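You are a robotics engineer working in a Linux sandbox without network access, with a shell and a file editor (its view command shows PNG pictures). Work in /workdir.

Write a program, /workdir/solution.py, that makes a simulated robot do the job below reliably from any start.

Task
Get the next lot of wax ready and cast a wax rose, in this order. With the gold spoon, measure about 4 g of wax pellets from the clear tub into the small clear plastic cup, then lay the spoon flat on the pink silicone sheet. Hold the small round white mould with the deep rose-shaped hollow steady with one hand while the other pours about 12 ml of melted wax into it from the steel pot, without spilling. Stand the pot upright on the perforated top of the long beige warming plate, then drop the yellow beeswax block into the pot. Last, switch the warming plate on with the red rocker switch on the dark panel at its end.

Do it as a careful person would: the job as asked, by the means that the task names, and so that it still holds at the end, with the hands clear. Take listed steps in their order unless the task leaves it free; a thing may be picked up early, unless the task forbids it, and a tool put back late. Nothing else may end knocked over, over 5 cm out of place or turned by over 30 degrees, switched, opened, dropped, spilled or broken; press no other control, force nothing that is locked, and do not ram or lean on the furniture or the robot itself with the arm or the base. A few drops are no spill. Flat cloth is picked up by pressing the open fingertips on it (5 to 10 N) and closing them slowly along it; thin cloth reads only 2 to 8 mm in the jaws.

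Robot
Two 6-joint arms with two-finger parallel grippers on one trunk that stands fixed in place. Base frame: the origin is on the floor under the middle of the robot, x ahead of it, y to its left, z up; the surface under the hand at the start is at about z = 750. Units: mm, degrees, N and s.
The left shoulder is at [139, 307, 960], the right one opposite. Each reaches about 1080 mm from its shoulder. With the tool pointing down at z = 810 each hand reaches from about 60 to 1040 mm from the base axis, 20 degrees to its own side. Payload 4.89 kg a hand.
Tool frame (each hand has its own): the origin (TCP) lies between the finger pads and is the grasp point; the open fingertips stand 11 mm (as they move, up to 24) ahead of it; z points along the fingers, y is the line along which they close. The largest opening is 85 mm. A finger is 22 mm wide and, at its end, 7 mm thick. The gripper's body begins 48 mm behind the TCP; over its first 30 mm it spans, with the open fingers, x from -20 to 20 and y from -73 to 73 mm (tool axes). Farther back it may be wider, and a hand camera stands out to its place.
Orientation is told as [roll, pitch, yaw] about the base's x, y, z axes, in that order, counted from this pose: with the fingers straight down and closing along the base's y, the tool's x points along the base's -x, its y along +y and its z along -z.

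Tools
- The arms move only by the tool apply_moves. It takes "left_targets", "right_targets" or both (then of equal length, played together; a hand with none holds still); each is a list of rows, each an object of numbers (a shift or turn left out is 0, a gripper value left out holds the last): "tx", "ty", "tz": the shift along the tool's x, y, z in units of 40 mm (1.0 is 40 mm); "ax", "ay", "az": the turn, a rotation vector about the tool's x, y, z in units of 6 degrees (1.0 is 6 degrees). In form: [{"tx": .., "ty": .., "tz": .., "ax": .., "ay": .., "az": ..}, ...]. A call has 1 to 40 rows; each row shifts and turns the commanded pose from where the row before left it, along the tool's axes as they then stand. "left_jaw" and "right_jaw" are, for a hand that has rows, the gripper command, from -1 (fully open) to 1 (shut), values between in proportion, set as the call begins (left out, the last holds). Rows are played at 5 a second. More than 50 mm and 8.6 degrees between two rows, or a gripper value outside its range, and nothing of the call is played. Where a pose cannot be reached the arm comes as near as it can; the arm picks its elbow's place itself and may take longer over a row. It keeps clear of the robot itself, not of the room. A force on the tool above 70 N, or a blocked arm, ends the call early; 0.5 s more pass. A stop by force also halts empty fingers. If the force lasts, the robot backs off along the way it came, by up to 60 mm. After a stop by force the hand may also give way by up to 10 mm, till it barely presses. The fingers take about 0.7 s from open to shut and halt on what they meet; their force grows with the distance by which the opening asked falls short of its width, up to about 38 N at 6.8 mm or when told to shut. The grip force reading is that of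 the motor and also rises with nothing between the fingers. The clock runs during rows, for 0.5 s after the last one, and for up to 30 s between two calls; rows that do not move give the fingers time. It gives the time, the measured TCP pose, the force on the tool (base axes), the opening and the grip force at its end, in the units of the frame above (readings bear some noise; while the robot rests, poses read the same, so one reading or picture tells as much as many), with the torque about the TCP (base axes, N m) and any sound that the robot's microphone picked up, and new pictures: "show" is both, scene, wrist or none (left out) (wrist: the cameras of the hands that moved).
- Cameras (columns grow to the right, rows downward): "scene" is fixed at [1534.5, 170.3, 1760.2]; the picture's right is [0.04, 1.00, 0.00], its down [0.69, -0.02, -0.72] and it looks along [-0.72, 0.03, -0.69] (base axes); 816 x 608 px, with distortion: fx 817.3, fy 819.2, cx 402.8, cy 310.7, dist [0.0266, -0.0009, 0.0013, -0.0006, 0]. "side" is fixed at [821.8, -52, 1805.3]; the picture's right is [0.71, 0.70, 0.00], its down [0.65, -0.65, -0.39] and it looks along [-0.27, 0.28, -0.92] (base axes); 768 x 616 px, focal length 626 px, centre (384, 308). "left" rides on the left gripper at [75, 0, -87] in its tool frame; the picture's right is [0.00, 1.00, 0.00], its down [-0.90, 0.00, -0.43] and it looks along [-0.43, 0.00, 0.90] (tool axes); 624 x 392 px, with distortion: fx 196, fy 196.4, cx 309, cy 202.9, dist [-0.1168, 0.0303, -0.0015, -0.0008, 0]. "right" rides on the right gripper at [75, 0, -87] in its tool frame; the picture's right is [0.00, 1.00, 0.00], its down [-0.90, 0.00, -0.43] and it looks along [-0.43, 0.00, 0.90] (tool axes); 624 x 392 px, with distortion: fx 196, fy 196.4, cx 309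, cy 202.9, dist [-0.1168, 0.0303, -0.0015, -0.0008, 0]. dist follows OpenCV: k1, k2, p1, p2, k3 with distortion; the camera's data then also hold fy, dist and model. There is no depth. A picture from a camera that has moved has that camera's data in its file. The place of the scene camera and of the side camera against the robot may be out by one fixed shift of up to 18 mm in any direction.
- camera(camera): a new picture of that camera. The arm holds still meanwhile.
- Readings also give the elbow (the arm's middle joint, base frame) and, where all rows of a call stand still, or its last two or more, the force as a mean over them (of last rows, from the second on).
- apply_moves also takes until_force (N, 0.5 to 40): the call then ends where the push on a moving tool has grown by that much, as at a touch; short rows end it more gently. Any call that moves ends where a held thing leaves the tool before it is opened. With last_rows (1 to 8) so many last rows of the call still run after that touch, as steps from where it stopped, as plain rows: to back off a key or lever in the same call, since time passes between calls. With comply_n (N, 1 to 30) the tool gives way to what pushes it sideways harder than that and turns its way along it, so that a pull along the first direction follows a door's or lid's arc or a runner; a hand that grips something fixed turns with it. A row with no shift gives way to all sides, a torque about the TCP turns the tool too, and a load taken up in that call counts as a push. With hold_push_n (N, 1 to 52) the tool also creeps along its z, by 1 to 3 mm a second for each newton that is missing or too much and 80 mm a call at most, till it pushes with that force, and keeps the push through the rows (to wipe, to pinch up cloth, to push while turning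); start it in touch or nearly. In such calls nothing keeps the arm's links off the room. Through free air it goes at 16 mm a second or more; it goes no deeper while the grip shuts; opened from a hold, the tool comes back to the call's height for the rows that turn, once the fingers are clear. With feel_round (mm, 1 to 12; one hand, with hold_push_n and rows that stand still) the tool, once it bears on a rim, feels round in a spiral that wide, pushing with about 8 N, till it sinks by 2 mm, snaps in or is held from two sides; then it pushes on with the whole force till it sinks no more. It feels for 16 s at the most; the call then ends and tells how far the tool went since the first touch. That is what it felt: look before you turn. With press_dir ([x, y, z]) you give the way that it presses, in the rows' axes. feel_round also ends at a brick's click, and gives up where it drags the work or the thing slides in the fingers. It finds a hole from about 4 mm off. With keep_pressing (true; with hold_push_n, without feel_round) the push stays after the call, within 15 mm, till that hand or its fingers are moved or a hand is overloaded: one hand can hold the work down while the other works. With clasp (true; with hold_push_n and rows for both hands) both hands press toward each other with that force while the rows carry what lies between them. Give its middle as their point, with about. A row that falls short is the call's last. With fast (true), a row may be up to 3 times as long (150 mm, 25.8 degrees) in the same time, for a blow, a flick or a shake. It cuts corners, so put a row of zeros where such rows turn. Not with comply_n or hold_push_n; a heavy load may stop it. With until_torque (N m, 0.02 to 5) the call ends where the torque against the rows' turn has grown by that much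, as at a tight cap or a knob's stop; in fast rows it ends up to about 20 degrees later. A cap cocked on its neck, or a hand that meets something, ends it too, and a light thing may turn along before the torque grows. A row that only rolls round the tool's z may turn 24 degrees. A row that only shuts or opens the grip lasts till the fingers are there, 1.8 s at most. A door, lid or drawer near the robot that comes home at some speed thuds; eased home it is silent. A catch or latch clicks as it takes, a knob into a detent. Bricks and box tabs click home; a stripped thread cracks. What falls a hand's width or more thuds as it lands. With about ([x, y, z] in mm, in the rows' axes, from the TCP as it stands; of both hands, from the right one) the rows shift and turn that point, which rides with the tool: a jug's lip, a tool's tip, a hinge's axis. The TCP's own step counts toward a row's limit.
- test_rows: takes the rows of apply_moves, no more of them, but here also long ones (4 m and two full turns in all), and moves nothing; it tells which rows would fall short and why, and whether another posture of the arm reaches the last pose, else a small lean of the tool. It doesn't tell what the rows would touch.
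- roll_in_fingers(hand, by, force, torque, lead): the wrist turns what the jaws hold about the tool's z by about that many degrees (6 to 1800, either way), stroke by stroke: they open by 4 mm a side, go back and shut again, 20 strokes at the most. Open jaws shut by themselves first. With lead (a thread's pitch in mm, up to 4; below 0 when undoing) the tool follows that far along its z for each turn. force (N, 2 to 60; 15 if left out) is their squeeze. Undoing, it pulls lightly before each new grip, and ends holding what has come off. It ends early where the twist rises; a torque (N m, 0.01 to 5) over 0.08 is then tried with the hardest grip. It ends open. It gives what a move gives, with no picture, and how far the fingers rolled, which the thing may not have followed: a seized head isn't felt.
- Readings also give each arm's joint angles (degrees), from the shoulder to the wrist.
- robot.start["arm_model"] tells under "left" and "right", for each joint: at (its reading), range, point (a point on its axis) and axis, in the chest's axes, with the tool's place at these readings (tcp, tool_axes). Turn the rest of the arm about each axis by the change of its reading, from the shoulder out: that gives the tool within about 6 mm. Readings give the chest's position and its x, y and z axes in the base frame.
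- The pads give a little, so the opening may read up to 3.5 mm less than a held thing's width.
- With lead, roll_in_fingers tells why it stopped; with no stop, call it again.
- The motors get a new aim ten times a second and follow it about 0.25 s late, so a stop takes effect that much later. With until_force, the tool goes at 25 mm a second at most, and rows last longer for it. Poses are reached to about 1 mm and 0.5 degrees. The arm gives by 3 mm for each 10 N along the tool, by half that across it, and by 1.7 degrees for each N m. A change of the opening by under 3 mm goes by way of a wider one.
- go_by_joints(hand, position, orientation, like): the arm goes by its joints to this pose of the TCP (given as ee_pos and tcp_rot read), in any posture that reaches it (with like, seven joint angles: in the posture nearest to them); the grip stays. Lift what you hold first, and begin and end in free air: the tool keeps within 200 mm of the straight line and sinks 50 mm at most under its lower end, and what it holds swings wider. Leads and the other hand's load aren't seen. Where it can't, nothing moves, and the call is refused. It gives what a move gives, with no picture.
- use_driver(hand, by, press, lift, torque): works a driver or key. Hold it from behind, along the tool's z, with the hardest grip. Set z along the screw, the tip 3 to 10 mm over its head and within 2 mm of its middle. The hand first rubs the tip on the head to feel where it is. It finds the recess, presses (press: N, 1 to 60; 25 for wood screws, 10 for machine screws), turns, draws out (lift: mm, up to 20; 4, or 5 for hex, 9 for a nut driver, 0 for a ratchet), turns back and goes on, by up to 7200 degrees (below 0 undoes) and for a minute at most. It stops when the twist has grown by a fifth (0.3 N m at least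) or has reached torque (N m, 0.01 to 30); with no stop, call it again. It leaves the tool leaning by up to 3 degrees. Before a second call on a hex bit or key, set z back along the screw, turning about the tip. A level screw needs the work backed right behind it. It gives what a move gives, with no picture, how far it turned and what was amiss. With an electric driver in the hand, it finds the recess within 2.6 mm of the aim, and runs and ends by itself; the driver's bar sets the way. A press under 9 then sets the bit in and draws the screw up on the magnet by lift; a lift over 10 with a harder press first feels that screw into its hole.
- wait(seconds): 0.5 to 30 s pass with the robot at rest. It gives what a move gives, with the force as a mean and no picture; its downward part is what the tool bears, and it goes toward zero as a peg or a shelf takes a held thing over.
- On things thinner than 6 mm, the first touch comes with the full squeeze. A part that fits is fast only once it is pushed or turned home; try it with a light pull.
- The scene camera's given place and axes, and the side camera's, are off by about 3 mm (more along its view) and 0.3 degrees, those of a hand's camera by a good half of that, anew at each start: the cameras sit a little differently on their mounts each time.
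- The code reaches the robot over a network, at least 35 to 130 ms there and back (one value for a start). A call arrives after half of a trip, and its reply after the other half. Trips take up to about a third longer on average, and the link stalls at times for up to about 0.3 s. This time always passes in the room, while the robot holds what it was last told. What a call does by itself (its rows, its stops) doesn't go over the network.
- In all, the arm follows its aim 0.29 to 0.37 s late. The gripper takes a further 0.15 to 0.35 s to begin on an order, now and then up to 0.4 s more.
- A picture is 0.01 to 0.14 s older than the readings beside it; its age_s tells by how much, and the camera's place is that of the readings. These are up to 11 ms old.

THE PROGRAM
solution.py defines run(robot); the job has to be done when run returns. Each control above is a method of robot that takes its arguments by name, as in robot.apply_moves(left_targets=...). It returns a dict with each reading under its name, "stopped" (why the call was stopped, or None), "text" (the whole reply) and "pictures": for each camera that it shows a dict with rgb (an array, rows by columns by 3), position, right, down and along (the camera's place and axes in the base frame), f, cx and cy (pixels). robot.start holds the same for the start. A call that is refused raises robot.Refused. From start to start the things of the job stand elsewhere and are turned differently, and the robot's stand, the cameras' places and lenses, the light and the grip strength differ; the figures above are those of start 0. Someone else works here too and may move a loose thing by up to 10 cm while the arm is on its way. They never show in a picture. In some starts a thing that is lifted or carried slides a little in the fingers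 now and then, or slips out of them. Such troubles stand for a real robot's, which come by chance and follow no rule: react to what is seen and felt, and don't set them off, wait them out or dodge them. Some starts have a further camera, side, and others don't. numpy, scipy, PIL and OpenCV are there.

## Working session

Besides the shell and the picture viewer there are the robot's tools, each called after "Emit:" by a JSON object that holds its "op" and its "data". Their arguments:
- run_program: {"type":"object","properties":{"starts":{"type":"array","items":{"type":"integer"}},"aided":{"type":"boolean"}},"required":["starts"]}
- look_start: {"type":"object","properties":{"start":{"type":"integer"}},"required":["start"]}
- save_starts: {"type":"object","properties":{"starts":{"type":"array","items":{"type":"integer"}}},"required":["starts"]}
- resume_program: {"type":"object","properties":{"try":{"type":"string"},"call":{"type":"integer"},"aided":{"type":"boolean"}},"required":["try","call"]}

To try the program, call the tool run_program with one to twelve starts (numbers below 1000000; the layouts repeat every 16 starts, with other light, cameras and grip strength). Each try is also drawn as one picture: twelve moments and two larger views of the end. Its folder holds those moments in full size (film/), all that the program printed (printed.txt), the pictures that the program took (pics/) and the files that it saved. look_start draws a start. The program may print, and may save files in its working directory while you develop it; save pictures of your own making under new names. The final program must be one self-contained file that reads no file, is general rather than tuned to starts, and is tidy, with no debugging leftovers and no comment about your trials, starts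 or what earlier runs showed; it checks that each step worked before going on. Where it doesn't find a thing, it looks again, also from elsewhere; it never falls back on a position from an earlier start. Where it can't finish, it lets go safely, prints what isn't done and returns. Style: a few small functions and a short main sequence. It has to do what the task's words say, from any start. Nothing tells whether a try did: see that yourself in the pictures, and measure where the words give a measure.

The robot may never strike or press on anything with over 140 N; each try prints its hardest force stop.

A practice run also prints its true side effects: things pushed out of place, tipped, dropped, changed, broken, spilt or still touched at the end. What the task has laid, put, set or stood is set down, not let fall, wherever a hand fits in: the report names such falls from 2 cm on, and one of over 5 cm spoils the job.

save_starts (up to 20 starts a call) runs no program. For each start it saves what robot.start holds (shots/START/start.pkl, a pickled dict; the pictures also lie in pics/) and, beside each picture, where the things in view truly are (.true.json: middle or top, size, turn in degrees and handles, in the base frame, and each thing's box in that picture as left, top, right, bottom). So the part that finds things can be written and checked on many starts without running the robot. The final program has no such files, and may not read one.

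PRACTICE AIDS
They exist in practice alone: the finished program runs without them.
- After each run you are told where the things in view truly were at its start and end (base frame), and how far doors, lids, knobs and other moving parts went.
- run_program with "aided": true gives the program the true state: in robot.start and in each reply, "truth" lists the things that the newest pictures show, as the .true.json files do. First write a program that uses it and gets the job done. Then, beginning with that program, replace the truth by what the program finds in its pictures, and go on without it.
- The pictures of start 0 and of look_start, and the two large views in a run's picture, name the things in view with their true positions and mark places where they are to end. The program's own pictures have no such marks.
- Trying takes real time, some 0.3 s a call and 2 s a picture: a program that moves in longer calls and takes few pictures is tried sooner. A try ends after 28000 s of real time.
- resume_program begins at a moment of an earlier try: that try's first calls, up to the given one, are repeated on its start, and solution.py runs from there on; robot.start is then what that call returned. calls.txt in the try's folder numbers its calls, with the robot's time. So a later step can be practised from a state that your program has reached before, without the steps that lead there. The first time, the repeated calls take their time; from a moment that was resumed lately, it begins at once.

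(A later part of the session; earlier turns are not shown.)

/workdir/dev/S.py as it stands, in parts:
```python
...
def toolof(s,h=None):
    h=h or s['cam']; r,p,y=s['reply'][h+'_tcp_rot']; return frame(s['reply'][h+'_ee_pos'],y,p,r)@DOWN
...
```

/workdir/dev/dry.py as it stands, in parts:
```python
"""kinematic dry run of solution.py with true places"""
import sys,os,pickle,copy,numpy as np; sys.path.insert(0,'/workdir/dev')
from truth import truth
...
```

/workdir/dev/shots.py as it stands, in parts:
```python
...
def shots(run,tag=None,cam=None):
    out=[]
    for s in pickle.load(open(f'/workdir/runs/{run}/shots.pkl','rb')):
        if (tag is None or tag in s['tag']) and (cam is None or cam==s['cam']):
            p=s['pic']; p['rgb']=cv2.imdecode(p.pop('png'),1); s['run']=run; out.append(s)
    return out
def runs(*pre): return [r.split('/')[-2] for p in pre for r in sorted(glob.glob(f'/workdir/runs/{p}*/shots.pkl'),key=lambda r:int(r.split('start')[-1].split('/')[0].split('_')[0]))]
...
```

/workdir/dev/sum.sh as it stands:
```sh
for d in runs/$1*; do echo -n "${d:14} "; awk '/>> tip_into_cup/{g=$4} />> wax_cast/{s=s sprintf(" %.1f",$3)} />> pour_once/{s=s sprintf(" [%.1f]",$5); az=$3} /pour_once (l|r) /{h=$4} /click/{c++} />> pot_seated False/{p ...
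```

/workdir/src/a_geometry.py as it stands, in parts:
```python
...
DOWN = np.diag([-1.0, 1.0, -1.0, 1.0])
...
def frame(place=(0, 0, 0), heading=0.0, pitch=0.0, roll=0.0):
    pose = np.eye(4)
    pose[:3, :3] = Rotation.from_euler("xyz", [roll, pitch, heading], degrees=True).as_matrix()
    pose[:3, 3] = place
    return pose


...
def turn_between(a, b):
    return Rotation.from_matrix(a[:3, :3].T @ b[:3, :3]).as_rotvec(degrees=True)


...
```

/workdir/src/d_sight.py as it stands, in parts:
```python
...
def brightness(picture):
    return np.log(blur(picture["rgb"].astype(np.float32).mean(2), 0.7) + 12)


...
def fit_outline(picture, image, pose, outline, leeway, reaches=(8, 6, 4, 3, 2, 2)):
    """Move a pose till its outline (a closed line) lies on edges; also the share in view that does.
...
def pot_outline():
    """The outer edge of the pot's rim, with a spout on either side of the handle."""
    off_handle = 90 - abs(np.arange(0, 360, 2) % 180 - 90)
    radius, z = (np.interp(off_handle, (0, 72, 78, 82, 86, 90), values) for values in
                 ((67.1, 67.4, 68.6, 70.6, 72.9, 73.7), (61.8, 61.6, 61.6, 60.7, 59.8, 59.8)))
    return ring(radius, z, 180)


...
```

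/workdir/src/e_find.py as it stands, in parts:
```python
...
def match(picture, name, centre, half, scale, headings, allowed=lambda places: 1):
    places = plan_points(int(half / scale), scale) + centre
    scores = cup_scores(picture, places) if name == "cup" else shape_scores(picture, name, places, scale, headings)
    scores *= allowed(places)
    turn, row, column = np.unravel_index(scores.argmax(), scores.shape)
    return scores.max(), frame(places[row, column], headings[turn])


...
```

View /tmp/m.png

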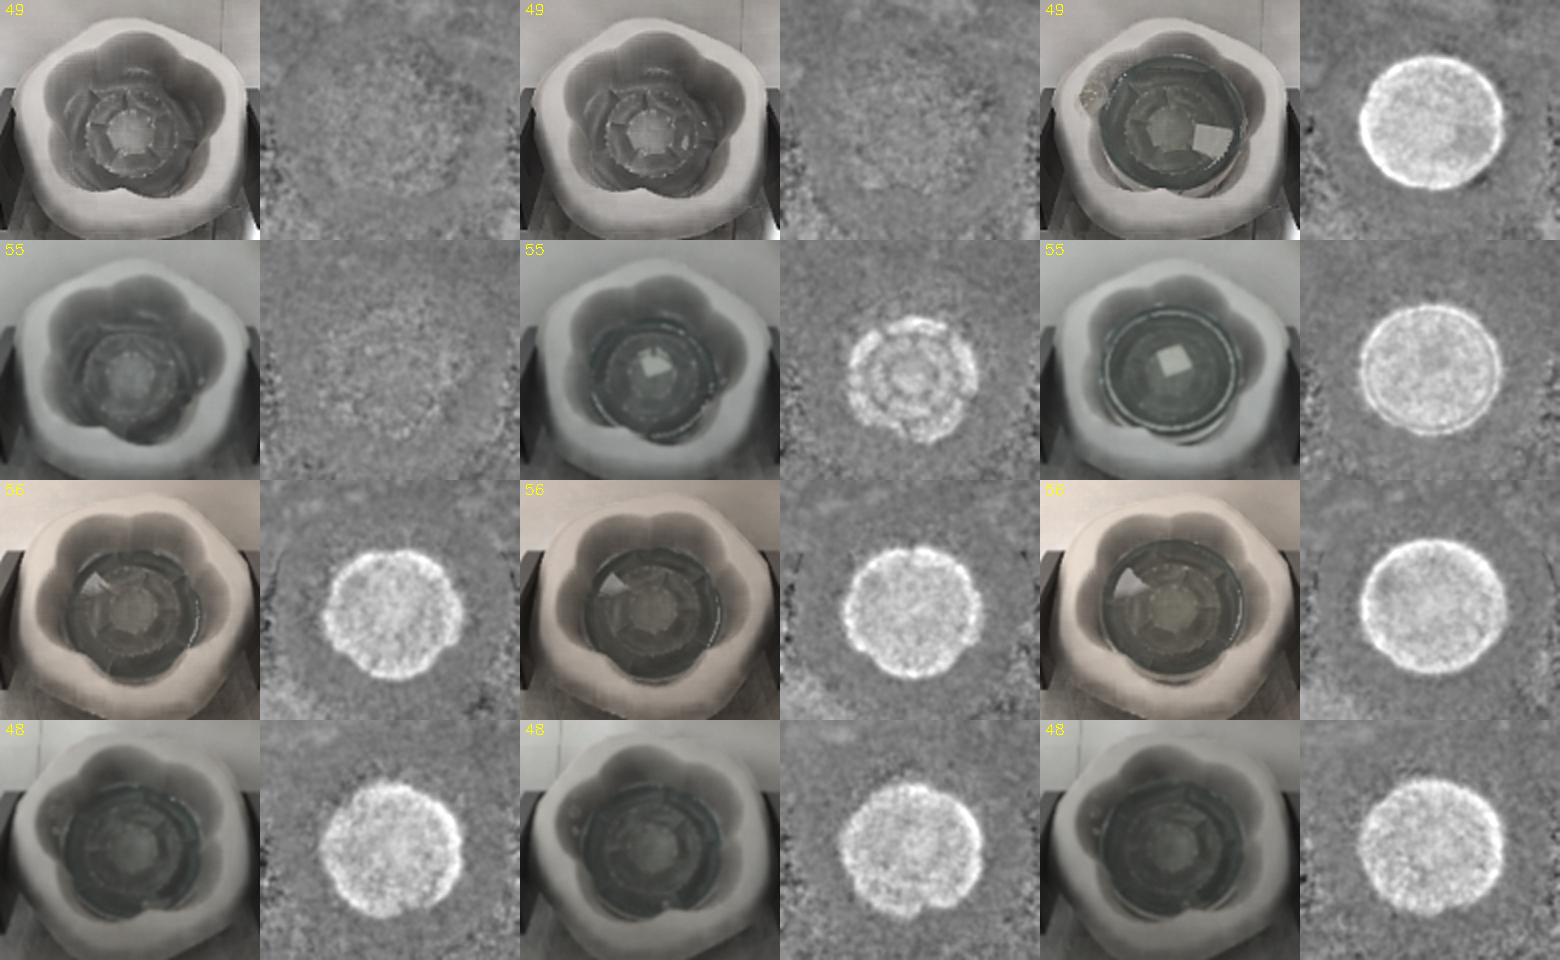

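```bash
cd /workdir; cat > /tmp/a.py <<'E'
import sys,re; sys.path.insert(0,'/workdir')
from dev.D import *
for r in runs('015'):
    S=shots(r,tag='pot_seated')
    if len(S)<7: continue
    rolls={}; g0=None
    for s in S:
        p=s['pic']; T=toolof(s); fit,share=fit_outline(p,brightness(p),T@inv(S[2]['grip']),pot_outline(),[3,2,3,3,3,2])
        g=inv(T)@fit; g0=g if g0 is None else g0
        rolls[s['n']]=(turn_between(g0,g)[0],np.degrees(np.arccos(fit[2,2]))>20)
    out=[]; G=S[2]['grip']
    for l in open(f'/workdir/runs/{r}/log.txt'):
        m=re.match(r'(\d+) (\S+) (\S*) [lr] (\d+) (\[.*?\]) (\[.*?\]) F .*? w (\S+) (\S+)',l)
        if m and int(m[1]) in rolls: a,t=rolls[int(m[1])]; out.append(('t' if t else 'u')+'%.1f'%a)
        if m and m[3].endswith('pour_once') and int(m[4])>25:
            ro,p,y=eval(m[6]); P=frame(eval(m[5]),y,p,ro)@DOWN@inv(G); out.append('[%.1f w%s f%.0f]'%(np.degrees(np.arccos(P[2,2])),m[7],float(m[8])))
        if l.startswith('>> wax_cast'): out.append('V=%.1f'%float(l.split()[2]))
        if l.startswith('>> pour_once'): sp=l.split()[3]
    print(r[9:],sp,' '.join(out).replace('V=0.0','').replace('  ',' '))
E
python /tmp/a.py
```

```text
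48 1 u0.0 u-0.1 t0.2 [49.2 w34.5 f17] u0.0 t0.3 [51.1 w34.5 f17] u0.2 t0.5 [52.5 w34.5 f17] V=9.1 u0.3 t0.6 [52.6 w34.5 f18] V=9.1 u0.3 t0.8 [53.2 w34.1 f17] V=12.9 u0.5 u0.7
49 1 u0.0 u0.3 t0.2 [49.3 w34.2 f16] u0.4 t1.0 [51.1 w34.2 f15] u0.3 t1.0 [55.6 w34.2 f15] V=19.0 u0.4 u-0.0
50 -1 u0.0 u0.0 t-0.4 [49.6 w34.7 f16] u-0.1 t-0.3 [50.9 w34.7 f16] V=2.4 u-0.0 t-0.2 [52.3 w34.7 f16] V=5.7 u0.0 t-0.2 [53.6 w34.7 f16] V=11.3 u0.2 u0.4
55 1 u0.0 u0.3 t0.2 [49.2 w34.3 f26] u0.4 t0.3 [51.2 w34.3 f27] u0.3 t0.2 [52.6 w34.3 f26] V=5.7 u0.3 t0.2 [53.6 w34.3 f26] V=16.4 u0.1 u0.2
56 1 u0.0 u0.1 t0.7 [49.3 w34.1 f26] u0.2 t1.0 [50.9 w34.7 f26] u0.5 t1.2 [52.3 w34.7 f26] V=6.8 u0.6 t0.8 [53.7 w34.7 f26] V=8.1 u0.7 t1.2 [54.4 w34.0 f26] V=14.8 u0.8 u0.6
57 1 u0.0 u0.4 t0.3 [49.6 w35.1 f25] u0.8 t0.5 [51.0 w34.9 f24] u1.0 t0.7 [53.3 w34.9 f24] V=9.4 u1.2 t0.9 [53.4 w34.9 f23] V=11.3 u-4.1 u1.2
58 1 u0.0 u-0.4 t0.2 [49.5 w34.9 f17] u-0.4 t-0.1 [51.1 w34.9 f17] u-0.4 t0.2 [52.5 w34.9 f17] V=7.7 u-0.2 t0.2 [52.9 w34.9 f17] V=10.7 u-0.4 t0.4 [53.1 w34.9 f17] V=11.0 u-0.3 u0.0
59 -1 u0.0 u-0.1 t-1.5 [49.5 w35.2 f26] u-0.1 t-1.1 [50.9 w35.2 f26] u-0.1 t-1.5 [52.7 w35.2 f26] V=9.7 u-0.1 t-1.4 [52.7 w35.2 f26] V=13.6 u-0.2 u-0.0
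62 1 u0.0 u0.3 t0.7 [49.5 w34.1 f16] u0.2 t0.6 [51.1 w34.1 f17] V=2.6 u0.2 t0.5 [52.5 w34.1 f16] V=7.0 u0.2 t0.6 [53.2 w34.1 f16] V=10.4 u0.2 t0.5 [53.2 w34.1 f16] V=11.0 u0.1 u0.0
67 1 u0.0 u0.2 t0.0 [49.5 w34.5 f15] u0.2 t-0.0 [50.7 w34.5 f14] u0.1 t0.2 [52.3 w34.5 f14] V=7.2 u0.1 t0.1 [53.1 w34.5 f14] V=10.4 u0.2 t0.0 [53.2 w34.5 f14] V=12.6 u-0.2 u-0.1
```

```bash
cd /workdir; ls; ls runs | tail -30; wc -l src/*.py; cat mk.sh
```

```text
__pycache__
dev
dry.sh
mk.sh
pics
runs
shots
solution.py
src
start0
013_start35
013_start37
013_start38
013_start39
013_start40
013_start41
013_start42
013_start43
014_start12
014_start32
014_start35
014_start37
014_start38
014_start39
014_start42
014_start43
014_start46
014_start51
015_start48
015_start49
015_start50
015_start53
015_start55
015_start56
015_start57
015_start58
015_start59
015_start62
015_start67
015_start68
   89 src/a_geometry.py
  133 src/b_room.py
  106 src/c_hand.py
   94 src/d_sight.py
  212 src/e_find.py
  409 src/f_steps.py
 1043 total
#!/bin/bash
cd /workdir; cat src/*.py > solution.py
if [ "$1" != final ]; then cat dev/log.py dev/trace.py "$@" >> solution.py; fi
python -m py_compile solution.py && wc -l solution.py
```

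```bash
cd /workdir; cat src/a_geometry.py src/b_room.py src/c_hand.py
```

```text
"""Measure wax pellets, cast a wax rose and put the pot on the warming plate.

Lengths are in mm, angles in degrees, poses are 4 x 4 matrices in the robot's base frame.
"""
import itertools
from contextlib import suppress

import cv2
import numpy as np
from numpy.linalg import inv, norm
from scipy.spatial.transform import Rotation

TABLE = 750.0
UP = np.array([0.0, 0.0, 1.0])
DOWN = np.diag([-1.0, 1.0, -1.0, 1.0])


class Failed(Exception):
    """A step did not work."""


class NoRoom(Failed):
    """A move was not begun, for want of a clear way."""


# ---------------------------------------------------------------- geometry

def frame(place=(0, 0, 0), heading=0.0, pitch=0.0, roll=0.0):
    pose = np.eye(4)
    pose[:3, :3] = Rotation.from_euler("xyz", [roll, pitch, heading], degrees=True).as_matrix()
    pose[:3, 3] = place
    return pose


def shift(x=0.0, y=0.0, z=0.0):
    return frame((x, y, z))


def tool(place, heading=0.0, lean=0.0):
    """A tool pose, fingers down, with the wrist leaning towards the heading."""
    return frame(place, heading, lean) @ DOWN


def above(pose, height):
    """The place at a height over the table that lies straight above or below a pose."""
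    return np.array([pose[0, 3], pose[1, 3], TABLE + height])


def heading_of(pose):
    return np.degrees(np.arctan2(pose[1, 1], pose[0, 1])) - 90


def swing_between(a, b):
    return (heading_of(b) - heading_of(a) + 180) % 360 - 180


def level(pose, height):
    """A pose set level at a height over the table."""
    return frame(above(pose, height), heading_of(pose))


def apply(pose, points):
    return points @ np.swapaxes(pose[..., :3, :3], -1, -2) + pose[..., None, :3, 3]


def turn_between(a, b):
    return Rotation.from_matrix(a[:3, :3].T @ b[:3, :3]).as_rotvec(degrees=True)


def blend(a, b, share):
    pose = a.copy()
    pose[:3, :3] = a[:3, :3] @ Rotation.from_rotvec(share * turn_between(a, b), degrees=True).as_matrix()
    pose[:3, 3] += share * (b[:3, 3] - a[:3, 3])
    return pose


def distance(a, b):
    return norm(a[:3, 3] - b[:3, 3])


def alike(a, b):
    return distance(a, b) < 50 and norm(turn_between(a, b)) < 12


def ring(radius, z, count=90):
    angle = np.linspace(0, 2 * np.pi, count, endpoint=False)
    return np.stack([radius * np.cos(angle), radius * np.sin(angle), z + 0 * angle], -1)


# ---------------------------------------------------------------- reach and clearance
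# Arms, hands and loads are covered by balls (x, y, z, radius).

def balls(points, radius):
    return np.concatenate([points, np.full(points.shape[:-1] + (1,), radius)], -1)


def carried(poses, shape):
    places = apply(poses, shape[:, :3])
    return np.concatenate([places, np.broadcast_to(shape[:, 3:], places.shape[:-1] + (1,))], -1)


HAND = np.array([(0, 0, -75, 34), (0, 0, -105, 39), (0, 0, -140, 39), (0, 0, -175, 41), (0, 0, -210, 42),
                 (0, 0, -255, 43), (-42, 0, -100, 24), (80, 0, -98, 21)]
                + [(0, s * y, z, r) for s in (-1, 1)
                   for y, z, r in [(28, 10, 11), (36, -18, 15), (42, -40, 19), (42, -66, 23)]], float)
POT = np.concatenate([balls(ring(61, 57, 20), 8), balls(ring(48, 32, 12), 10), balls(ring(38, 12, 12), 12),
                      [(-100, 0, 52, 20), (130, 0, 68, 14), (155, 0, 70, 14), (180, 0, 72, 14)]])
SPOON = np.array([(0, 0, 3, 12), (-40, 0, 0, 5), (-70, 0, 0, 5), (-130, 0, 0, 8)], float)
BLOCK = np.array([(-10, 0, 12, 17), (10, 0, 12, 17)], float)
NOTHING = np.zeros((0, 4))
JOINT_RANGE = np.array([(-170, -95, 20, -66, 12, -175), (170, 112, 164, 273, 168, 175)])


def posture(side, poses):
    """Solve the arm (side 1 left, -1 right) for tool poses: degrees to spare, and the balls of its four parts."""
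    def dot(a, b):
        return (a * b).sum(-1)

    def rod(a, b, radius, count):
        return balls(a[:, None] + np.linspace(0, 1, count)[:, None] * (b - a)[:, None], radius)

    along, camera = poses[:, :3, 2], poses[:, :3, 0]
    wrist = poses[:, :3, 3] - 242 * along
    base = np.broadcast_to([60, 420 * side, 960], wrist.shape)
    x, y, _ = (wrist - base).T
    swing = np.arctan2(y, x) + side * np.arcsin(np.minimum(134 / np.hypot(x, y), 1))
    out = np.stack([np.cos(swing), np.sin(swing), 0 * swing], -1)
    across = side * np.cross(out, UP)
    link = side * np.cross(across, along)
    link /= norm(link, axis=-1, keepdims=True) + 1e-9
    reach = wrist - 100 * link - 134 * across - base
    bend = np.arccos(np.clip((dot(reach, reach) - 425 ** 2 - 392 ** 2) / (2 * 425 * 392), -1, 1))
    lean = np.arctan2(dot(reach, out), reach[:, 2]) - np.arctan2(392 * np.sin(bend), 425 + 392 * np.cos(bend))
    nod = (lean + bend - np.arctan2(dot(link, out), link[:, 2]) + np.pi / 2 + 1.3) % (2 * np.pi) - 1.3
    roll = side * np.arctan2(dot(np.cross(link, camera), along), -dot(link, camera))
    joints = np.degrees(np.stack([-side * swing, lean, bend, nod, np.arccos(dot(along, across)), np.unwrap(roll)], -1))
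    spare = np.minimum(joints - JOINT_RANGE[0], JOINT_RANGE[1] - joints).min()
    elbow = base + 425 * (np.sin(lean)[:, None] * out + np.cos(lean)[:, None] * UP)
    shoulder = base + 138 * across
    parts = [[rod(wrist, wrist - 115 * link, 46, 3), rod(wrist - 100 * link, base + reach + 15 * across, 50, 3)],
             [rod(1.06 * (base + reach) - 0.06 * elbow, elbow, 58, 8)],
             [rod(elbow, elbow + 150 * across, 65, 3), rod(elbow + 138 * across, shoulder, 64, 7)],
             [rod(shoulder, shoulder - 30 * UP, 95, 2), rod(base, base - 120 * UP, 75, 2)]]
    return min(spare, np.hypot(x, y).min() / 4 - 45), [np.concatenate(part, 1) for part in parts]


def ball_gap(a, b):
    gaps = norm(a[..., :, None, :3] - b[..., None, :, :3], axis=-1) - a[..., :, None, 3] - b[..., None, :, 3]
    return gaps.min(initial=1e3)


def block_gap(shape, blocks):
    """Gap between balls and upright rounded blocks (x, y, half x, half y, rounding, top)."""
    shape = shape.reshape(-1, 1, 4)
    aside = np.maximum(norm(np.maximum(abs(shape[..., :2] - blocks[:, :2]) - blocks[:, 2:4], 0), axis=-1) - blocks[:, 4], 0)
    return (np.hypot(aside, np.maximum(shape[..., 2] - blocks[:, 5], 0)) - shape[..., 3]).min()


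def obstacles(things, without=()):
    """The robot's stand, the things seen, and the cluttered bench beside and behind the warming plate."""
    blocks = [(50, 0, 125, 545, 0, 800), (-20, 0, 0, 0, 30, 2000)]
    for name, pose in things.items():
        for x, y, half_x, half_y, rounding, top in BULK.get(name, ()) if name not in without else ():
            blocks.append((*(pose @ (x, y, 0, 1))[:2], half_x, half_y, rounding, pose[2, 3] + top))
    return np.array(blocks, float)


BULK = {"tub": [(0, 0, 0, 0, 53, 70)], "cup": [(0, 0, 0, 0, 27, 45)], "mould": [(0, 0, 0, 0, 35, 36)],
        "block": [(0, 0, 0, 0, 27, 16)],
        "pot": [(0, 0, 0, 0, 72, 62), (-95, 0, 0, 0, 22, 62), (115, 0, 0, 0, 25, 72), (170, 0, 0, 0, 25, 76)],
        "plate": [(0, 0, 50, 94, 0, 0), (11, 16, 82, 146, 0, -44), (250, -400, 290, 300, 0, -60),
                  (100, -870, 120, 120, 0, 20), (420, 200, 160, 170, 0, 200), (215, 420, 0, 0, 65, 100),
                  (40, 520, 0, 0, 90, -30), (-36, 374, 0, 0, 55, -84)]}


def body(side, poses, load=NOTHING):
    return np.concatenate([carried(poses, np.concatenate([HAND, load])), *posture(side, poses)[1]], 1)


def clearance(side, poses, blocks, load=NOTHING, other=NOTHING):
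    """The least room in mm along tool poses; a degree of joint travel counts as 2 mm."""
    poses = np.array(poses)
    spare, (wrist, forearm, upper_arm, shoulder) = posture(side, poses)
    if spare < 0:
        return 2 * spare - 50
    hand = carried(poses, np.concatenate([HAND, load]))
    links = np.concatenate([wrist, forearm, upper_arm], 1)
    whole = np.concatenate([hand, links], 1)
    return min(2 * spare, block_gap(whole, blocks), (links[..., 2] - links[..., 3]).min() - TABLE,
               ball_gap(whole, other), ball_gap(hand, forearm) + 12, ball_gap(hand, upper_arm), ball_gap(hand, shoulder),
               ball_gap(wrist, upper_arm) - 18)


def route_poses(start, goal, turn, heights, bulge):
    """Straight up, across between two heights while turning about the vertical, and straight down."""
    end = frame(heading=-turn) @ goal
    way = [start]
    for share in np.linspace(0, 1, 3 + int(abs(turn) / 15 + distance(start, goal) / 40)):
        pose = frame(heading=share * turn) @ blend(start, end, share)
        place = start[:2, 3] + share * (goal[:2, 3] - start[:2, 3]) + np.sin(np.pi * share) * np.array(bulge)
        pose[:3, 3] = (*place, np.interp(share, (0, 1), heights))
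        way.append(pose)
    return np.array(way + [goal])


def best_route(side, start, goal, blocks, grip, load, other):
    """The roomiest low and short way for a load (grip: the tool in the load's frame), as (room, poses)."""
    swing = swing_between(start, goal)
    ends = np.array([start[2, 3], goal[2, 3]])
    routes = [((abs(extra) + norm(bulge) + abs(heights - ends).sum()) / 40 + rise / 12, swing + extra, heights + rise, bulge)
              for extra in (0, np.copysign(360, -swing)) for heights in (ends, np.full(2, ends.max()))
              for rise in (0, 30, 70, 130, 220) for bulge in ((0, 0), (120, 0), (-120, 0), (0, 150), (0, -150))]
    best_merit, best = -np.inf, (-100, None)
    for detour, *route in sorted(routes, key=lambda route: route[0]):
        if 30 - detour <= best_merit:
            break
        way = route_poses(start, goal, *route)
        if posture(side, way @ grip)[0] > -3:
            room = min(clearance(side, way[1:-1] @ grip, blocks, carried(inv(grip), load), other), 30)
            if room - detour + 100 * min(room - 5, 0) > best_merit:
                best_merit, best = room - detour + 100 * min(room - 5, 0), (room, way[1:])
    return best

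# ---------------------------------------------------------------- the hands

# The pot's two handle wires are taken so deep that the fingertips curl round under them; that tips it a little into its seat.
POT_GRIP, POT_SEAT = tool((71, 0, 39), 0, 22), tool((73, 0, 36.5), 0, 16.5)

# For each thing that is carried: the tool's pose in the thing's frame, its balls, and the longest row in mm.
LOADS = {None: (np.eye(4), NOTHING, 45), "spoon": (tool((-103, 0, 17), 180), SPOON, 20),
         "pot": (POT_GRIP, POT, 20), "block": (tool((0, 0, 27)), BLOCK, 30)}


class Hand:
    """An arm with its gripper and camera. While it holds a thing, poses are those of that thing."""

    def __init__(self, robot, name, side, things):
        self.robot, self.name, self.side, self.things = robot, name, side, things
        self.other, self.reply, self.clicks, self.missed = None, robot.start, 0, []
        self.aim = self.tool()
        self.carry(None)

    def carry(self, name):
        self.held, self.held_width = name, self.width()
        self.grip, self.load, self.stride = LOADS[name]
        self.things.pop(name, None)

    def width(self):
        return self.reply[self.name + "_gripper_width"]

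    def tool(self):
        roll, pitch, yaw = self.reply[self.name + "_tcp_rot"]
        return frame(self.reply[self.name + "_ee_pos"], yaw, pitch, roll) @ DOWN

    def pose(self):
        return self.aim @ inv(self.grip)

    def body(self, pose=None):
        aim = self.aim if pose is None else pose @ self.grip
        return body(self.side, aim[None], carried(inv(self.grip), self.load))[0]

    def rows(self, way, step, turn):
        stages = [self.pose()]
        for pose in way:
            start, angle = stages[-1], norm(turn_between(stages[-1], pose))
            sweep = distance(start, pose) + np.radians(angle) * norm(self.grip[:3, 3])
            count = int(max(distance(start, pose) / step, angle / turn, sweep / 48)) + 1
            stages += [blend(start, pose, (k + 1) / count) for k in range(count)]
        tools = [stage @ self.grip for stage in stages]
        return [dict(zip(("tx", "ty", "tz", "ax", "ay", "az"),
                         map(float, [*(inv(a) @ b)[:3, 3] / 40, *turn_between(a, b) / 6]))) for a, b in zip(tools, tools[1:])]

    def move(self, *way, step=None, turn=8, rest=0, opening=None, **options):
        """Pass through poses and rest for some rows. True if the touch asked for with until_force ended the move."""
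        rows = self.rows(way, step or self.stride, turn) + [{"tx": 0.0}] * rest
        if opening is not None:
            options[self.name + "_jaw"] = 1 - 2 * opening / 85
        for first in range(0, len(rows), 40):
            self.reply = self.robot.apply_moves(**{self.name + "_targets": rows[first:first + 40]}, **options)
            self.clicks += "click" in self.reply["text"]
            stopped = self.reply["stopped"]
            if stopped:
                break
        goal, reached = way[-1] @ self.grip if way else self.aim, self.tool()
        astray = distance(goal, reached) > 8 or norm(turn_between(goal, reached)) > 4
        self.aim = reached if stopped or astray else blend(goal, reached, 0.2 if way else 0)
        if self.held and (self.width() < self.held_width / 2 or "left the tool" in (stopped or "")):
            name, self.things[self.held] = self.held, level(self.pose(), 0)
            self.carry(None)
            raise Failed(f"the {name} slipped out of the {self.name} hand")
        touched = "until_force" in options and "asked" in (stopped or "")
        if (stopped or astray) and not touched:
            self.missed.append(reached)
            raise Failed(f"the {self.name} hand did not get there ({stopped or 'out of reach'})")
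        return touched

    def look(self):
        self.move(rest=1, show="wrist")
        return self.reply["pictures"][self.name]

    def room(self, way, without=()):
        return clearance(self.side, np.array(way) @ self.grip, obstacles(self.things, without),
                         carried(inv(self.grip), self.load), self.other.body())

    def route(self, goal, other_at=None):
        return best_route(self.side, self.pose(), goal, obstacles(self.things), self.grip, self.load, self.other.body(other_at))

    def travel(self, goal, **options):
        room, way = self.route(goal)
        if room < 0:
            raise NoRoom(f"the {self.name} hand has no clear way")
        self.move(*way, **options)

    def choose(self, ways, without=()):
        """The best of some (handicap, poses) ways: roomy, with little turning, and unlike those that went wrong."""
        def merit(handicap, way):
            handicap += sum(40 for miss in self.missed if any(alike(miss, pose @ self.grip) for pose in way))
            return min(self.room(way, without), 30) - handicap - abs(swing_between(self.pose(), way[0])) / 30

        for _, way in sorted(ways, key=lambda way: -merit(*way))[:12]:
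            if self.room(way, without) >= 0 and self.route(way[0])[0] >= 0:
                return np.array(way)
        raise NoRoom(f"the {self.name} hand has no room to work")

    def park(self):
        rest = tool((480, 420 * self.side, TABLE + 330))
        if distance(rest, self.aim) > 20:
            self.travel(rest)
```

```bash
cd /workdir; cat src/d_sight.py src/e_find.py
```

```text
# ---------------------------------------------------------------- pictures

def project(picture, points):
    """Pixels of points; those behind the camera fall far outside the picture."""
    axes = np.array([picture["right"], picture["down"], picture["along"]])
    x, y, depth = np.moveaxis((points - picture["position"]) @ axes.T, -1, 0)
    x, y = x / np.maximum(depth, 1), y / np.maximum(depth, 1)
    k1, k2, p1, p2, k3 = picture.get("dist", np.zeros(5))
    r = x * x + y * y
    gain = 1 + r * (k1 + r * (k2 + r * k3))
    u = picture["cx"] + picture["f"] * (x * gain + 2 * p1 * x * y + p2 * (r + 2 * x * x))
    v = picture["cy"] + picture.get("fy", picture["f"]) * (y * gain + p1 * (r + 2 * y * y) + 2 * p2 * x * y)
    return np.where(((depth > 1) & (r < 6))[..., None], np.stack([u, v], -1), -1e4)


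def sample(image, pixels):
    pixels = pixels.astype(np.float32)
    return cv2.remap(image, pixels[..., 0], pixels[..., 1], cv2.INTER_LINEAR, borderValue=(np.nan,) * 4)


def blur(image, sigma):
    return cv2.GaussianBlur(image, (0, 0), sigma)


def ramp(value, low, high):
    return np.clip((value - low) / (high - low), 0, 1)


def colours(picture, sigma):
    return np.log(blur(picture["rgb"].astype(np.float32), sigma) + 12)


def brightness(picture):
    return np.log(blur(picture["rgb"].astype(np.float32).mean(2), 0.7) + 12)


def nearest_edges(image, pixels, normals, reach):
    """Along each normal, the offset and the height of a step in brightness, the outermost clear one first."""
    offsets = np.arange(-reach - 1, reach + 1.01, 0.25)
    values = sample(image, pixels[:, None] + offsets[:, None] * normals[:, None])
    steps, offsets = np.nan_to_num(abs(values[:, 8:] - values[:, :-8])), offsets[4:-4]
    peaks = (steps >= np.roll(steps, 1, 1)) & (steps >= np.roll(steps, -1, 1))
    best = (peaks * np.minimum(steps, 0.1) * (1 + 0.3 * offsets / reach - 0.2 * (offsets / reach) ** 2)).argmax(1)
    return offsets[best], steps[np.arange(len(best)), best]


def fit_outline(picture, image, pose, outline, leeway, reaches=(8, 6, 4, 3, 2, 2)):
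    """Move a pose till its outline (a closed line) lies on edges; also the share in view that does.

    The leeway is how far the pose may be out along and about each of its axes."""
    def moved(change):
        return pose @ shift(z=outline[0, 2]) @ frame(change[:3], *change[:2:-1]) @ shift(z=-outline[0, 2])

    def pixels(change):
        return project(picture, apply(moved(change), outline))

    change, stiffness = np.zeros(6), np.diag(1 / np.square(leeway))
    for reach in reaches:
        now = pixels(change)
        along = np.roll(now, -1, 0) - np.roll(now, 1, 0)
        normals = along[:, ::-1] * (-1, 1) / (norm(along, axis=1, keepdims=True) + 1e-9)
        offsets, steps = nearest_edges(image, now, normals, reach)
        slopes = np.stack([((pixels(change + 0.01 * axis) - now) * normals).sum(1) * 100 for axis in np.eye(6)], 1)
        misses = offsets
        for scale in np.geomspace(reach, max(reach / 6, 0.4), 6):
            weighted = slopes.T * np.clip(steps / 0.06 - 0.5, 0, 1) / (1 + (misses / scale) ** 2) ** 2
            update = np.linalg.solve(weighted @ slopes + stiffness, weighted @ offsets - stiffness @ change)
            misses = offsets - slopes @ update
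        change = change + update
    return moved(change), np.sum((abs(misses) < 1) & (steps > 0.06)) / max(np.count_nonzero(steps), len(steps) / 2)


def best_fit(picture, image, starts, outline, leeway):
    return max((fit_outline(picture, image, start, outline, leeway) for start in starts), key=lambda fit: fit[1])


def pot_outline():
    """The outer edge of the pot's rim, with a spout on either side of the handle."""
    off_handle = 90 - abs(np.arange(0, 360, 2) % 180 - 90)
    radius, z = (np.interp(off_handle, (0, 72, 78, 82, 86, 90), values) for values in
                 ((67.1, 67.4, 68.6, 70.6, 72.9, 73.7), (61.8, 61.6, 61.6, 60.7, 59.8, 59.8)))
    return ring(radius, z, 180)


def spoon_outline():
    angle = np.linspace(0, 2.95, 50)
    x, y = np.r_[15.5 * np.cos(angle), np.linspace(-17, -70, 18)], np.r_[10.5 * np.sin(angle), np.full(18, 1.7)]
    return np.stack([np.r_[x, x[:0:-1]], np.r_[y, -y[:0:-1]], np.zeros(2 * len(x) - 1)], -1)


def hollow_outline():
    """The five petals of the mould's mouth."""
    return ring(22.1 + 4.3 * abs(np.cos(np.radians(7.5 * np.arange(120)))), 36, 120)

# ---------------------------------------------------------------- finding things
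# A thing is a few flat shapes, each at its own height and each standing out from its margin in some quality.
# A shape gives the distance to its edge, negative inside.

def qualities(picture):
    """For each pixel, from 0 to 1, how dark, how yellow and so on it is beside the white table."""
    if "qualities" not in picture:
        image = colours(picture, 0.7)
        bench = image[:240].reshape(-1, 3)
        red, green, blue = cv2.split(image - np.median(bench[bench[:, 2] > np.percentile(bench[:, 2], 60)], 0))
        shade = -(red + green + blue) / 3
        detail = shade - blur(shade, 1.5)
        grey = ramp(shade, 0.15, 0.35) * ramp(shade, 1.3, 1) * ramp(abs(green - blue), 0.3, 0.15)
        picture["qualities"] = {
            "dark": ramp(shade, 0.1, 0.5), "brown": ramp(shade, 0.1, 0.5) * ramp(red - blue, 0.03, 0.15),
            "yellow": ramp(green - blue, 0.15, 0.55), "pink": ramp(blue - green, 0.1, 0.25) * ramp(red - green, 0.2, 0.5),
            "red": ramp(red - green, 0.3, 0.6) * ramp(red - blue, 0.3, 0.5), "dots": ramp(detail, 0, 0.04),
            "edge": ramp(np.hypot(*np.gradient(shade)), 0.01, 0.04),
            "grainy": grey * ramp(np.sqrt(cv2.cornerMinEigenVal(detail, 5).clip(0)), 0.002, 0.008)}
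    return picture["qualities"]


def disc(radius, lobes=0.0):
    return lambda x, y: np.hypot(x, y) - radius - lobes * np.cos(5 * np.arctan2(y, x))


def box(half_x, half_y):
    return lambda x, y: np.maximum(abs(x) - half_x, abs(y) - half_y)


def border(shape, half_width):
    return lambda x, y: abs(shape(x, y) + 1) - half_width


def spoon_shape(x, y):
    return np.minimum(np.hypot(x / 1.48, y) - 10.5, box(62, np.where(x < -118, 4, 2.2))(x + 75, y))


def rim_shape(x, y):
    return np.hypot(x, y) - np.maximum(67.2, 74 - 0.35 * abs(x))


def wires_shape(x, y):
    return box(55, 3)(x - 132, abs(y) - np.interp(x, (70, 190), (16, 11)))


def holes_shape(x, y):
    x, y = x + 5 + 0.038 * y, y + 3.5 - 0.038 * x
    return disc(2)(x - 13 * np.clip(np.round(x / 13), -2, 2), y - 13.5 * np.clip(np.round(y / 13.5), -5, 5))


# name: (the least score, how far it extends, its headings, [(shape, height over its frame, quality, margin)])
LOOKS = {"plate": (0.35, 90, range(-12, 13, 3), [(holes_shape, 0, "dots", 14)]),
         "sheet": (0.55, 160, range(-45, 46, 3), [(box(108, 79), 0, "pink", 20)]),
         "tub": (0.28, 70, [0], [(disc(43), 27, "grainy", 25), (border(disc(51), 3), 70, "edge", 5)]),
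         "pot": (0.27, 200, range(0, 360, 4), [(rim_shape, 61.5, "brown", 12), (border(rim_shape, 2.5), 61.5, "edge", 5),
                                               (wires_shape, 68, "edge", 10)]),
         "mould": (0.62, 36, range(0, 72, 12), [(disc(24.5, 2), 36, "dark", 6)]),
         "block": (0.62, 38, range(0, 180, 10), [(box(22.5, 15), 16, "yellow", 8)]),
         "spoon": (0.4, 148, range(0, 360, 3), [(spoon_shape, -2, "yellow", 8)]),
         "switch": (0.35, 20, [0], [(box(8, 6), -5, "red", 6)]),
         "cup": (0.5, 30, [0], None)}
LEVELS = {"plate": 109, "sheet": 8, "spoon": 7}


def plan_points(count, scale):
    steps = scale * np.arange(-count, count + 1)
    return np.stack(np.meshgrid(steps, steps, 0), -1)[:, :, 0]


def shape_scores(picture, name, places, scale, headings):
    """How well a thing's shapes stand out, for each heading at each place of a grid."""
    _, extent, _, layers = LOOKS[name]
    inner, outer = int(extent / scale), len(places) // 2
    stencil, points = plan_points(inner, scale), plan_points(inner + outer, scale) + places[outer, outer]
    smoothing = 0.4 * scale * picture["f"] / (picture["position"][2] - places[0, 0, 2])
    scores = np.ones((len(headings), *places.shape[:2]))
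    for shape, height, quality, margin in layers:
        plan = np.nan_to_num(sample(blur(qualities(picture)[quality], smoothing), project(picture, points + height * UP)))
        for score, heading in zip(scores, headings):
            edge = shape(*np.moveaxis(apply(frame(heading=-heading), stencil)[..., :2], -1, 0))
            inside, around = ramp(edge, scale / 2, -scale / 2), ramp(edge - margin, scale / 2, -scale / 2)
            kernel = inside / inside.sum() - (around - inside) / (around - inside).sum()
            score *= cv2.matchTemplate(plan, kernel.astype(np.float32), cv2.TM_CCORR).clip(0) ** (1 / len(layers))
    return scores


def cup_scores(picture, places):
    """The clear cup shows only as a slight, sharp step in brightness all round its rim, with plain table outside."""
    image = blur(cv2.morphologyEx(brightness(picture), cv2.MORPH_OPEN, np.ones((3, 3))), 0.5)
    step, votes = (picture["position"][2] - TABLE - 45) / 110, []
    for outward in ring(1, 0, 32):
        inside, outside, beyond = (sample(image, project(picture, places + (27 + k * step) * outward + 45 * UP)) for k in (-1, 1, 3))
        votes.append(ramp(outside - inside - 2.5 * abs(beyond - outside), 0, 0.018) * (outside - inside < 0.15))
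    return np.nan_to_num(votes).mean(0)[None]


def match(picture, name, centre, half, scale, headings, allowed=lambda places: 1):
    places = plan_points(int(half / scale), scale) + centre
    scores = cup_scores(picture, places) if name == "cup" else shape_scores(picture, name, places, scale, headings)
    scores *= allowed(places)
    turn, row, column = np.unravel_index(scores.argmax(), scores.shape)
    return scores.max(), frame(places[row, column], headings[turn])


def refine(picture, name, pose, half=8):
    turns = np.unique(np.linspace(-1, 1, 9) * np.ptp(LOOKS[name][2][:2]))
    return match(picture, name, pose[:3, 3], half, (picture["position"][2] - pose[2, 3]) / 300, heading_of(pose) + turns)


def find(name, pictures, things):
    """The pose of a thing in the picture that shows it best, or None. Loose things lie this side of the plate."""
    def allowed(places):
        free = (places[..., 0] > 270) & (places[..., 1] < 680)
        if name not in ("plate", "sheet"):
            free &= places[..., 0] < things["plate"][0, 3] - 60
        for other in {"pot", "tub", "mould", "block"} & set(things) - {name}:
            free &= norm(places - things[other][:3, 3], axis=-1) > BULK[other][0][4]
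        return free

    least, extent, headings, _ = LOOKS[name]
    found = []
    for picture in pictures:
        centre = np.array([*picture["position"][:2], TABLE + LEVELS.get(name, 0)])
        height = picture["position"][2] - centre[2]
        _, pose = match(picture, name, centre, 0.8 * height, max(height / 170, extent / 50), headings, allowed)
        found.append(refine(picture, name, pose, 15 if name == "plate" else 8))
    score, pose = max(found, key=lambda fit: fit[0])
    return pose if score > least else None


def find_near(name, picture, pose):
    score, pose = refine(picture, name, match(picture, name, pose[:3, 3], 30, 1.5, LOOKS[name][2])[1])
    return pose if score > LOOKS[name][0] else None


def find_rim(picture, pose):
    """The exact pose of the pot where it stands upright near a pose, or None."""
    starts = [pose @ shift(x, y) for x in (-14, 0, 14) for y in (-14, 0, 14)]
    fit, share = best_fit(picture, brightness(picture), starts, pot_outline(), [4, 4, 2, 0.01, 0.01, 2])
    return level(fit, pose[2, 3] - TABLE) if share > 0.5 else None


def find_close(name, picture, things):
    """The pose of a thing in a picture from close by, or None. What lies off the table is sought near its last place."""
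    raised = name in things and things[name][2, 3] > TABLE + LEVELS.get(name, 0) + 4
    pose = things[name] if raised else find(name, [picture], things)
    if name == "pot" and pose is not None:
        return find_rim(picture, pose)
    return find_near(name, picture, pose) if raised else pose


# ---------------------------------------------------------------- measuring

PELLET = 0.04  # grams


def spoonful(hand):
    """Measure how the level spoon sits in the fingers; gives the grams of pellets, from how much gold they hide."""
    picture, nominal = hand.look(), hand.tool() @ inv(LOADS["spoon"][0])
    gold, expected = ramp(colours(picture, 0.6) @ np.float32([1, 0, -1]), 0.3, 1.3), hand.tool() @ inv(hand.grip)
    for slides in ([(0, 0, 0)], itertools.product((-10, 0, 10), (-8, 0, 8), (-24, -12, 0, 12))):
        bowl, share = best_fit(picture, gold / 2, [expected @ shift(*slide) for slide in slides], spoon_outline(), [3, 2, 2, 0.1, 0.1, 0.1])
        if share > 0.3:
            break
    else:
        raise Failed("the spoon's bowl is not seen")
    if share > 0.65:
        x, y, z = (inv(nominal) @ bowl)[:3, 3]
        hand.grip = inv(frame((x, y, z), *np.degrees(np.arctan2((y, -z), 103 + x)))) @ LOADS["spoon"][0]
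    inside = np.array([ring(radius, 0) * (15, 10, 1) for radius in np.sqrt(np.linspace(0.02, 0.98, 25))])
    hidden = np.mean(sample(gold, project(picture, apply(bowl, inside))) < 0.15)
    return PELLET * np.interp(hidden, (0.05, 0.06, 0.35, 0.62, 0.88, 1), (0, 1, 9, 23, 33, 37))


def wax_cast(hand):
    """Measure where the held mould stands; gives the ml of wax in it, from the height of the tinted line on its far wall."""
    picture = hand.look()
    _, mould = match(picture, "mould", hand.things["mould"][:3, 3], 9, 0.5, range(0, 72, 4))
    mould, share = fit_outline(picture, brightness(picture), mould, hollow_outline(), [3, 3, 4, 0.01, 0.01, 5], (5, 4, 3, 2, 2))
    if share < 0.6:
        raise Failed("the mould's hollow is not seen")
    hand.things["mould"] = level(mould, 0)
    camera, heights = apply(inv(mould), np.array([picture["position"]]))[0] * (1, 1, 0), np.arange(12, 34, 0.25)
    far = ring(1, 0, 60) @ camera < 0.3 * norm(camera)
    tint = colours(picture, 0.8) @ np.float32([-0.7, 1, -0.3])
    rings = [sample(tint, project(picture, apply(mould, np.array([ring(21 + out, z, 60)[far] for z in heights])))).mean(1)
             for out in (-1.8, -0.9, 0.9, 1.8)]
    line = np.dot((0.5, 0.5, -0.5, -0.5), rings)
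    return np.interp(heights[line.argmax()], (13, 15.3, 21.4, 30), (1, 2.6, 8, 19)) if line.max() > 0.007 else 0


def pot_seated(hand):
    """Measure how the pot hangs in the fingers. False if it is not seen there or has slid out of its seat."""
    picture = hand.look()
    pot, seat, pivot = hand.tool() @ inv(hand.grip), hand.tool() @ inv(POT_SEAT), shift(70, 0, 61)
    slid = [seat @ pivot @ frame((-0.4 * sag, 0, -sag), 0, -droop, roll) @ inv(pivot)
            for sag in (0, 10, 20, 30) for droop in (0, 7, 14) for roll in (-8, 0, 8)]
    for starts in ([pot, seat], slid):
        fit, share = best_fit(picture, brightness(picture), starts, pot_outline(), [3, 2, 3, 3, 3, 2])
        if share > 0.6:
            break
    else:
        return False
    if rim_gap(fit, pot) > 2.5:
        hand.grip = inv(fit) @ hand.tool()
    return rim_gap(fit, seat) < 25


def rim_gap(a, b):
    return norm(apply(a, pot_outline()) - apply(b, pot_outline()), axis=1).max()
```

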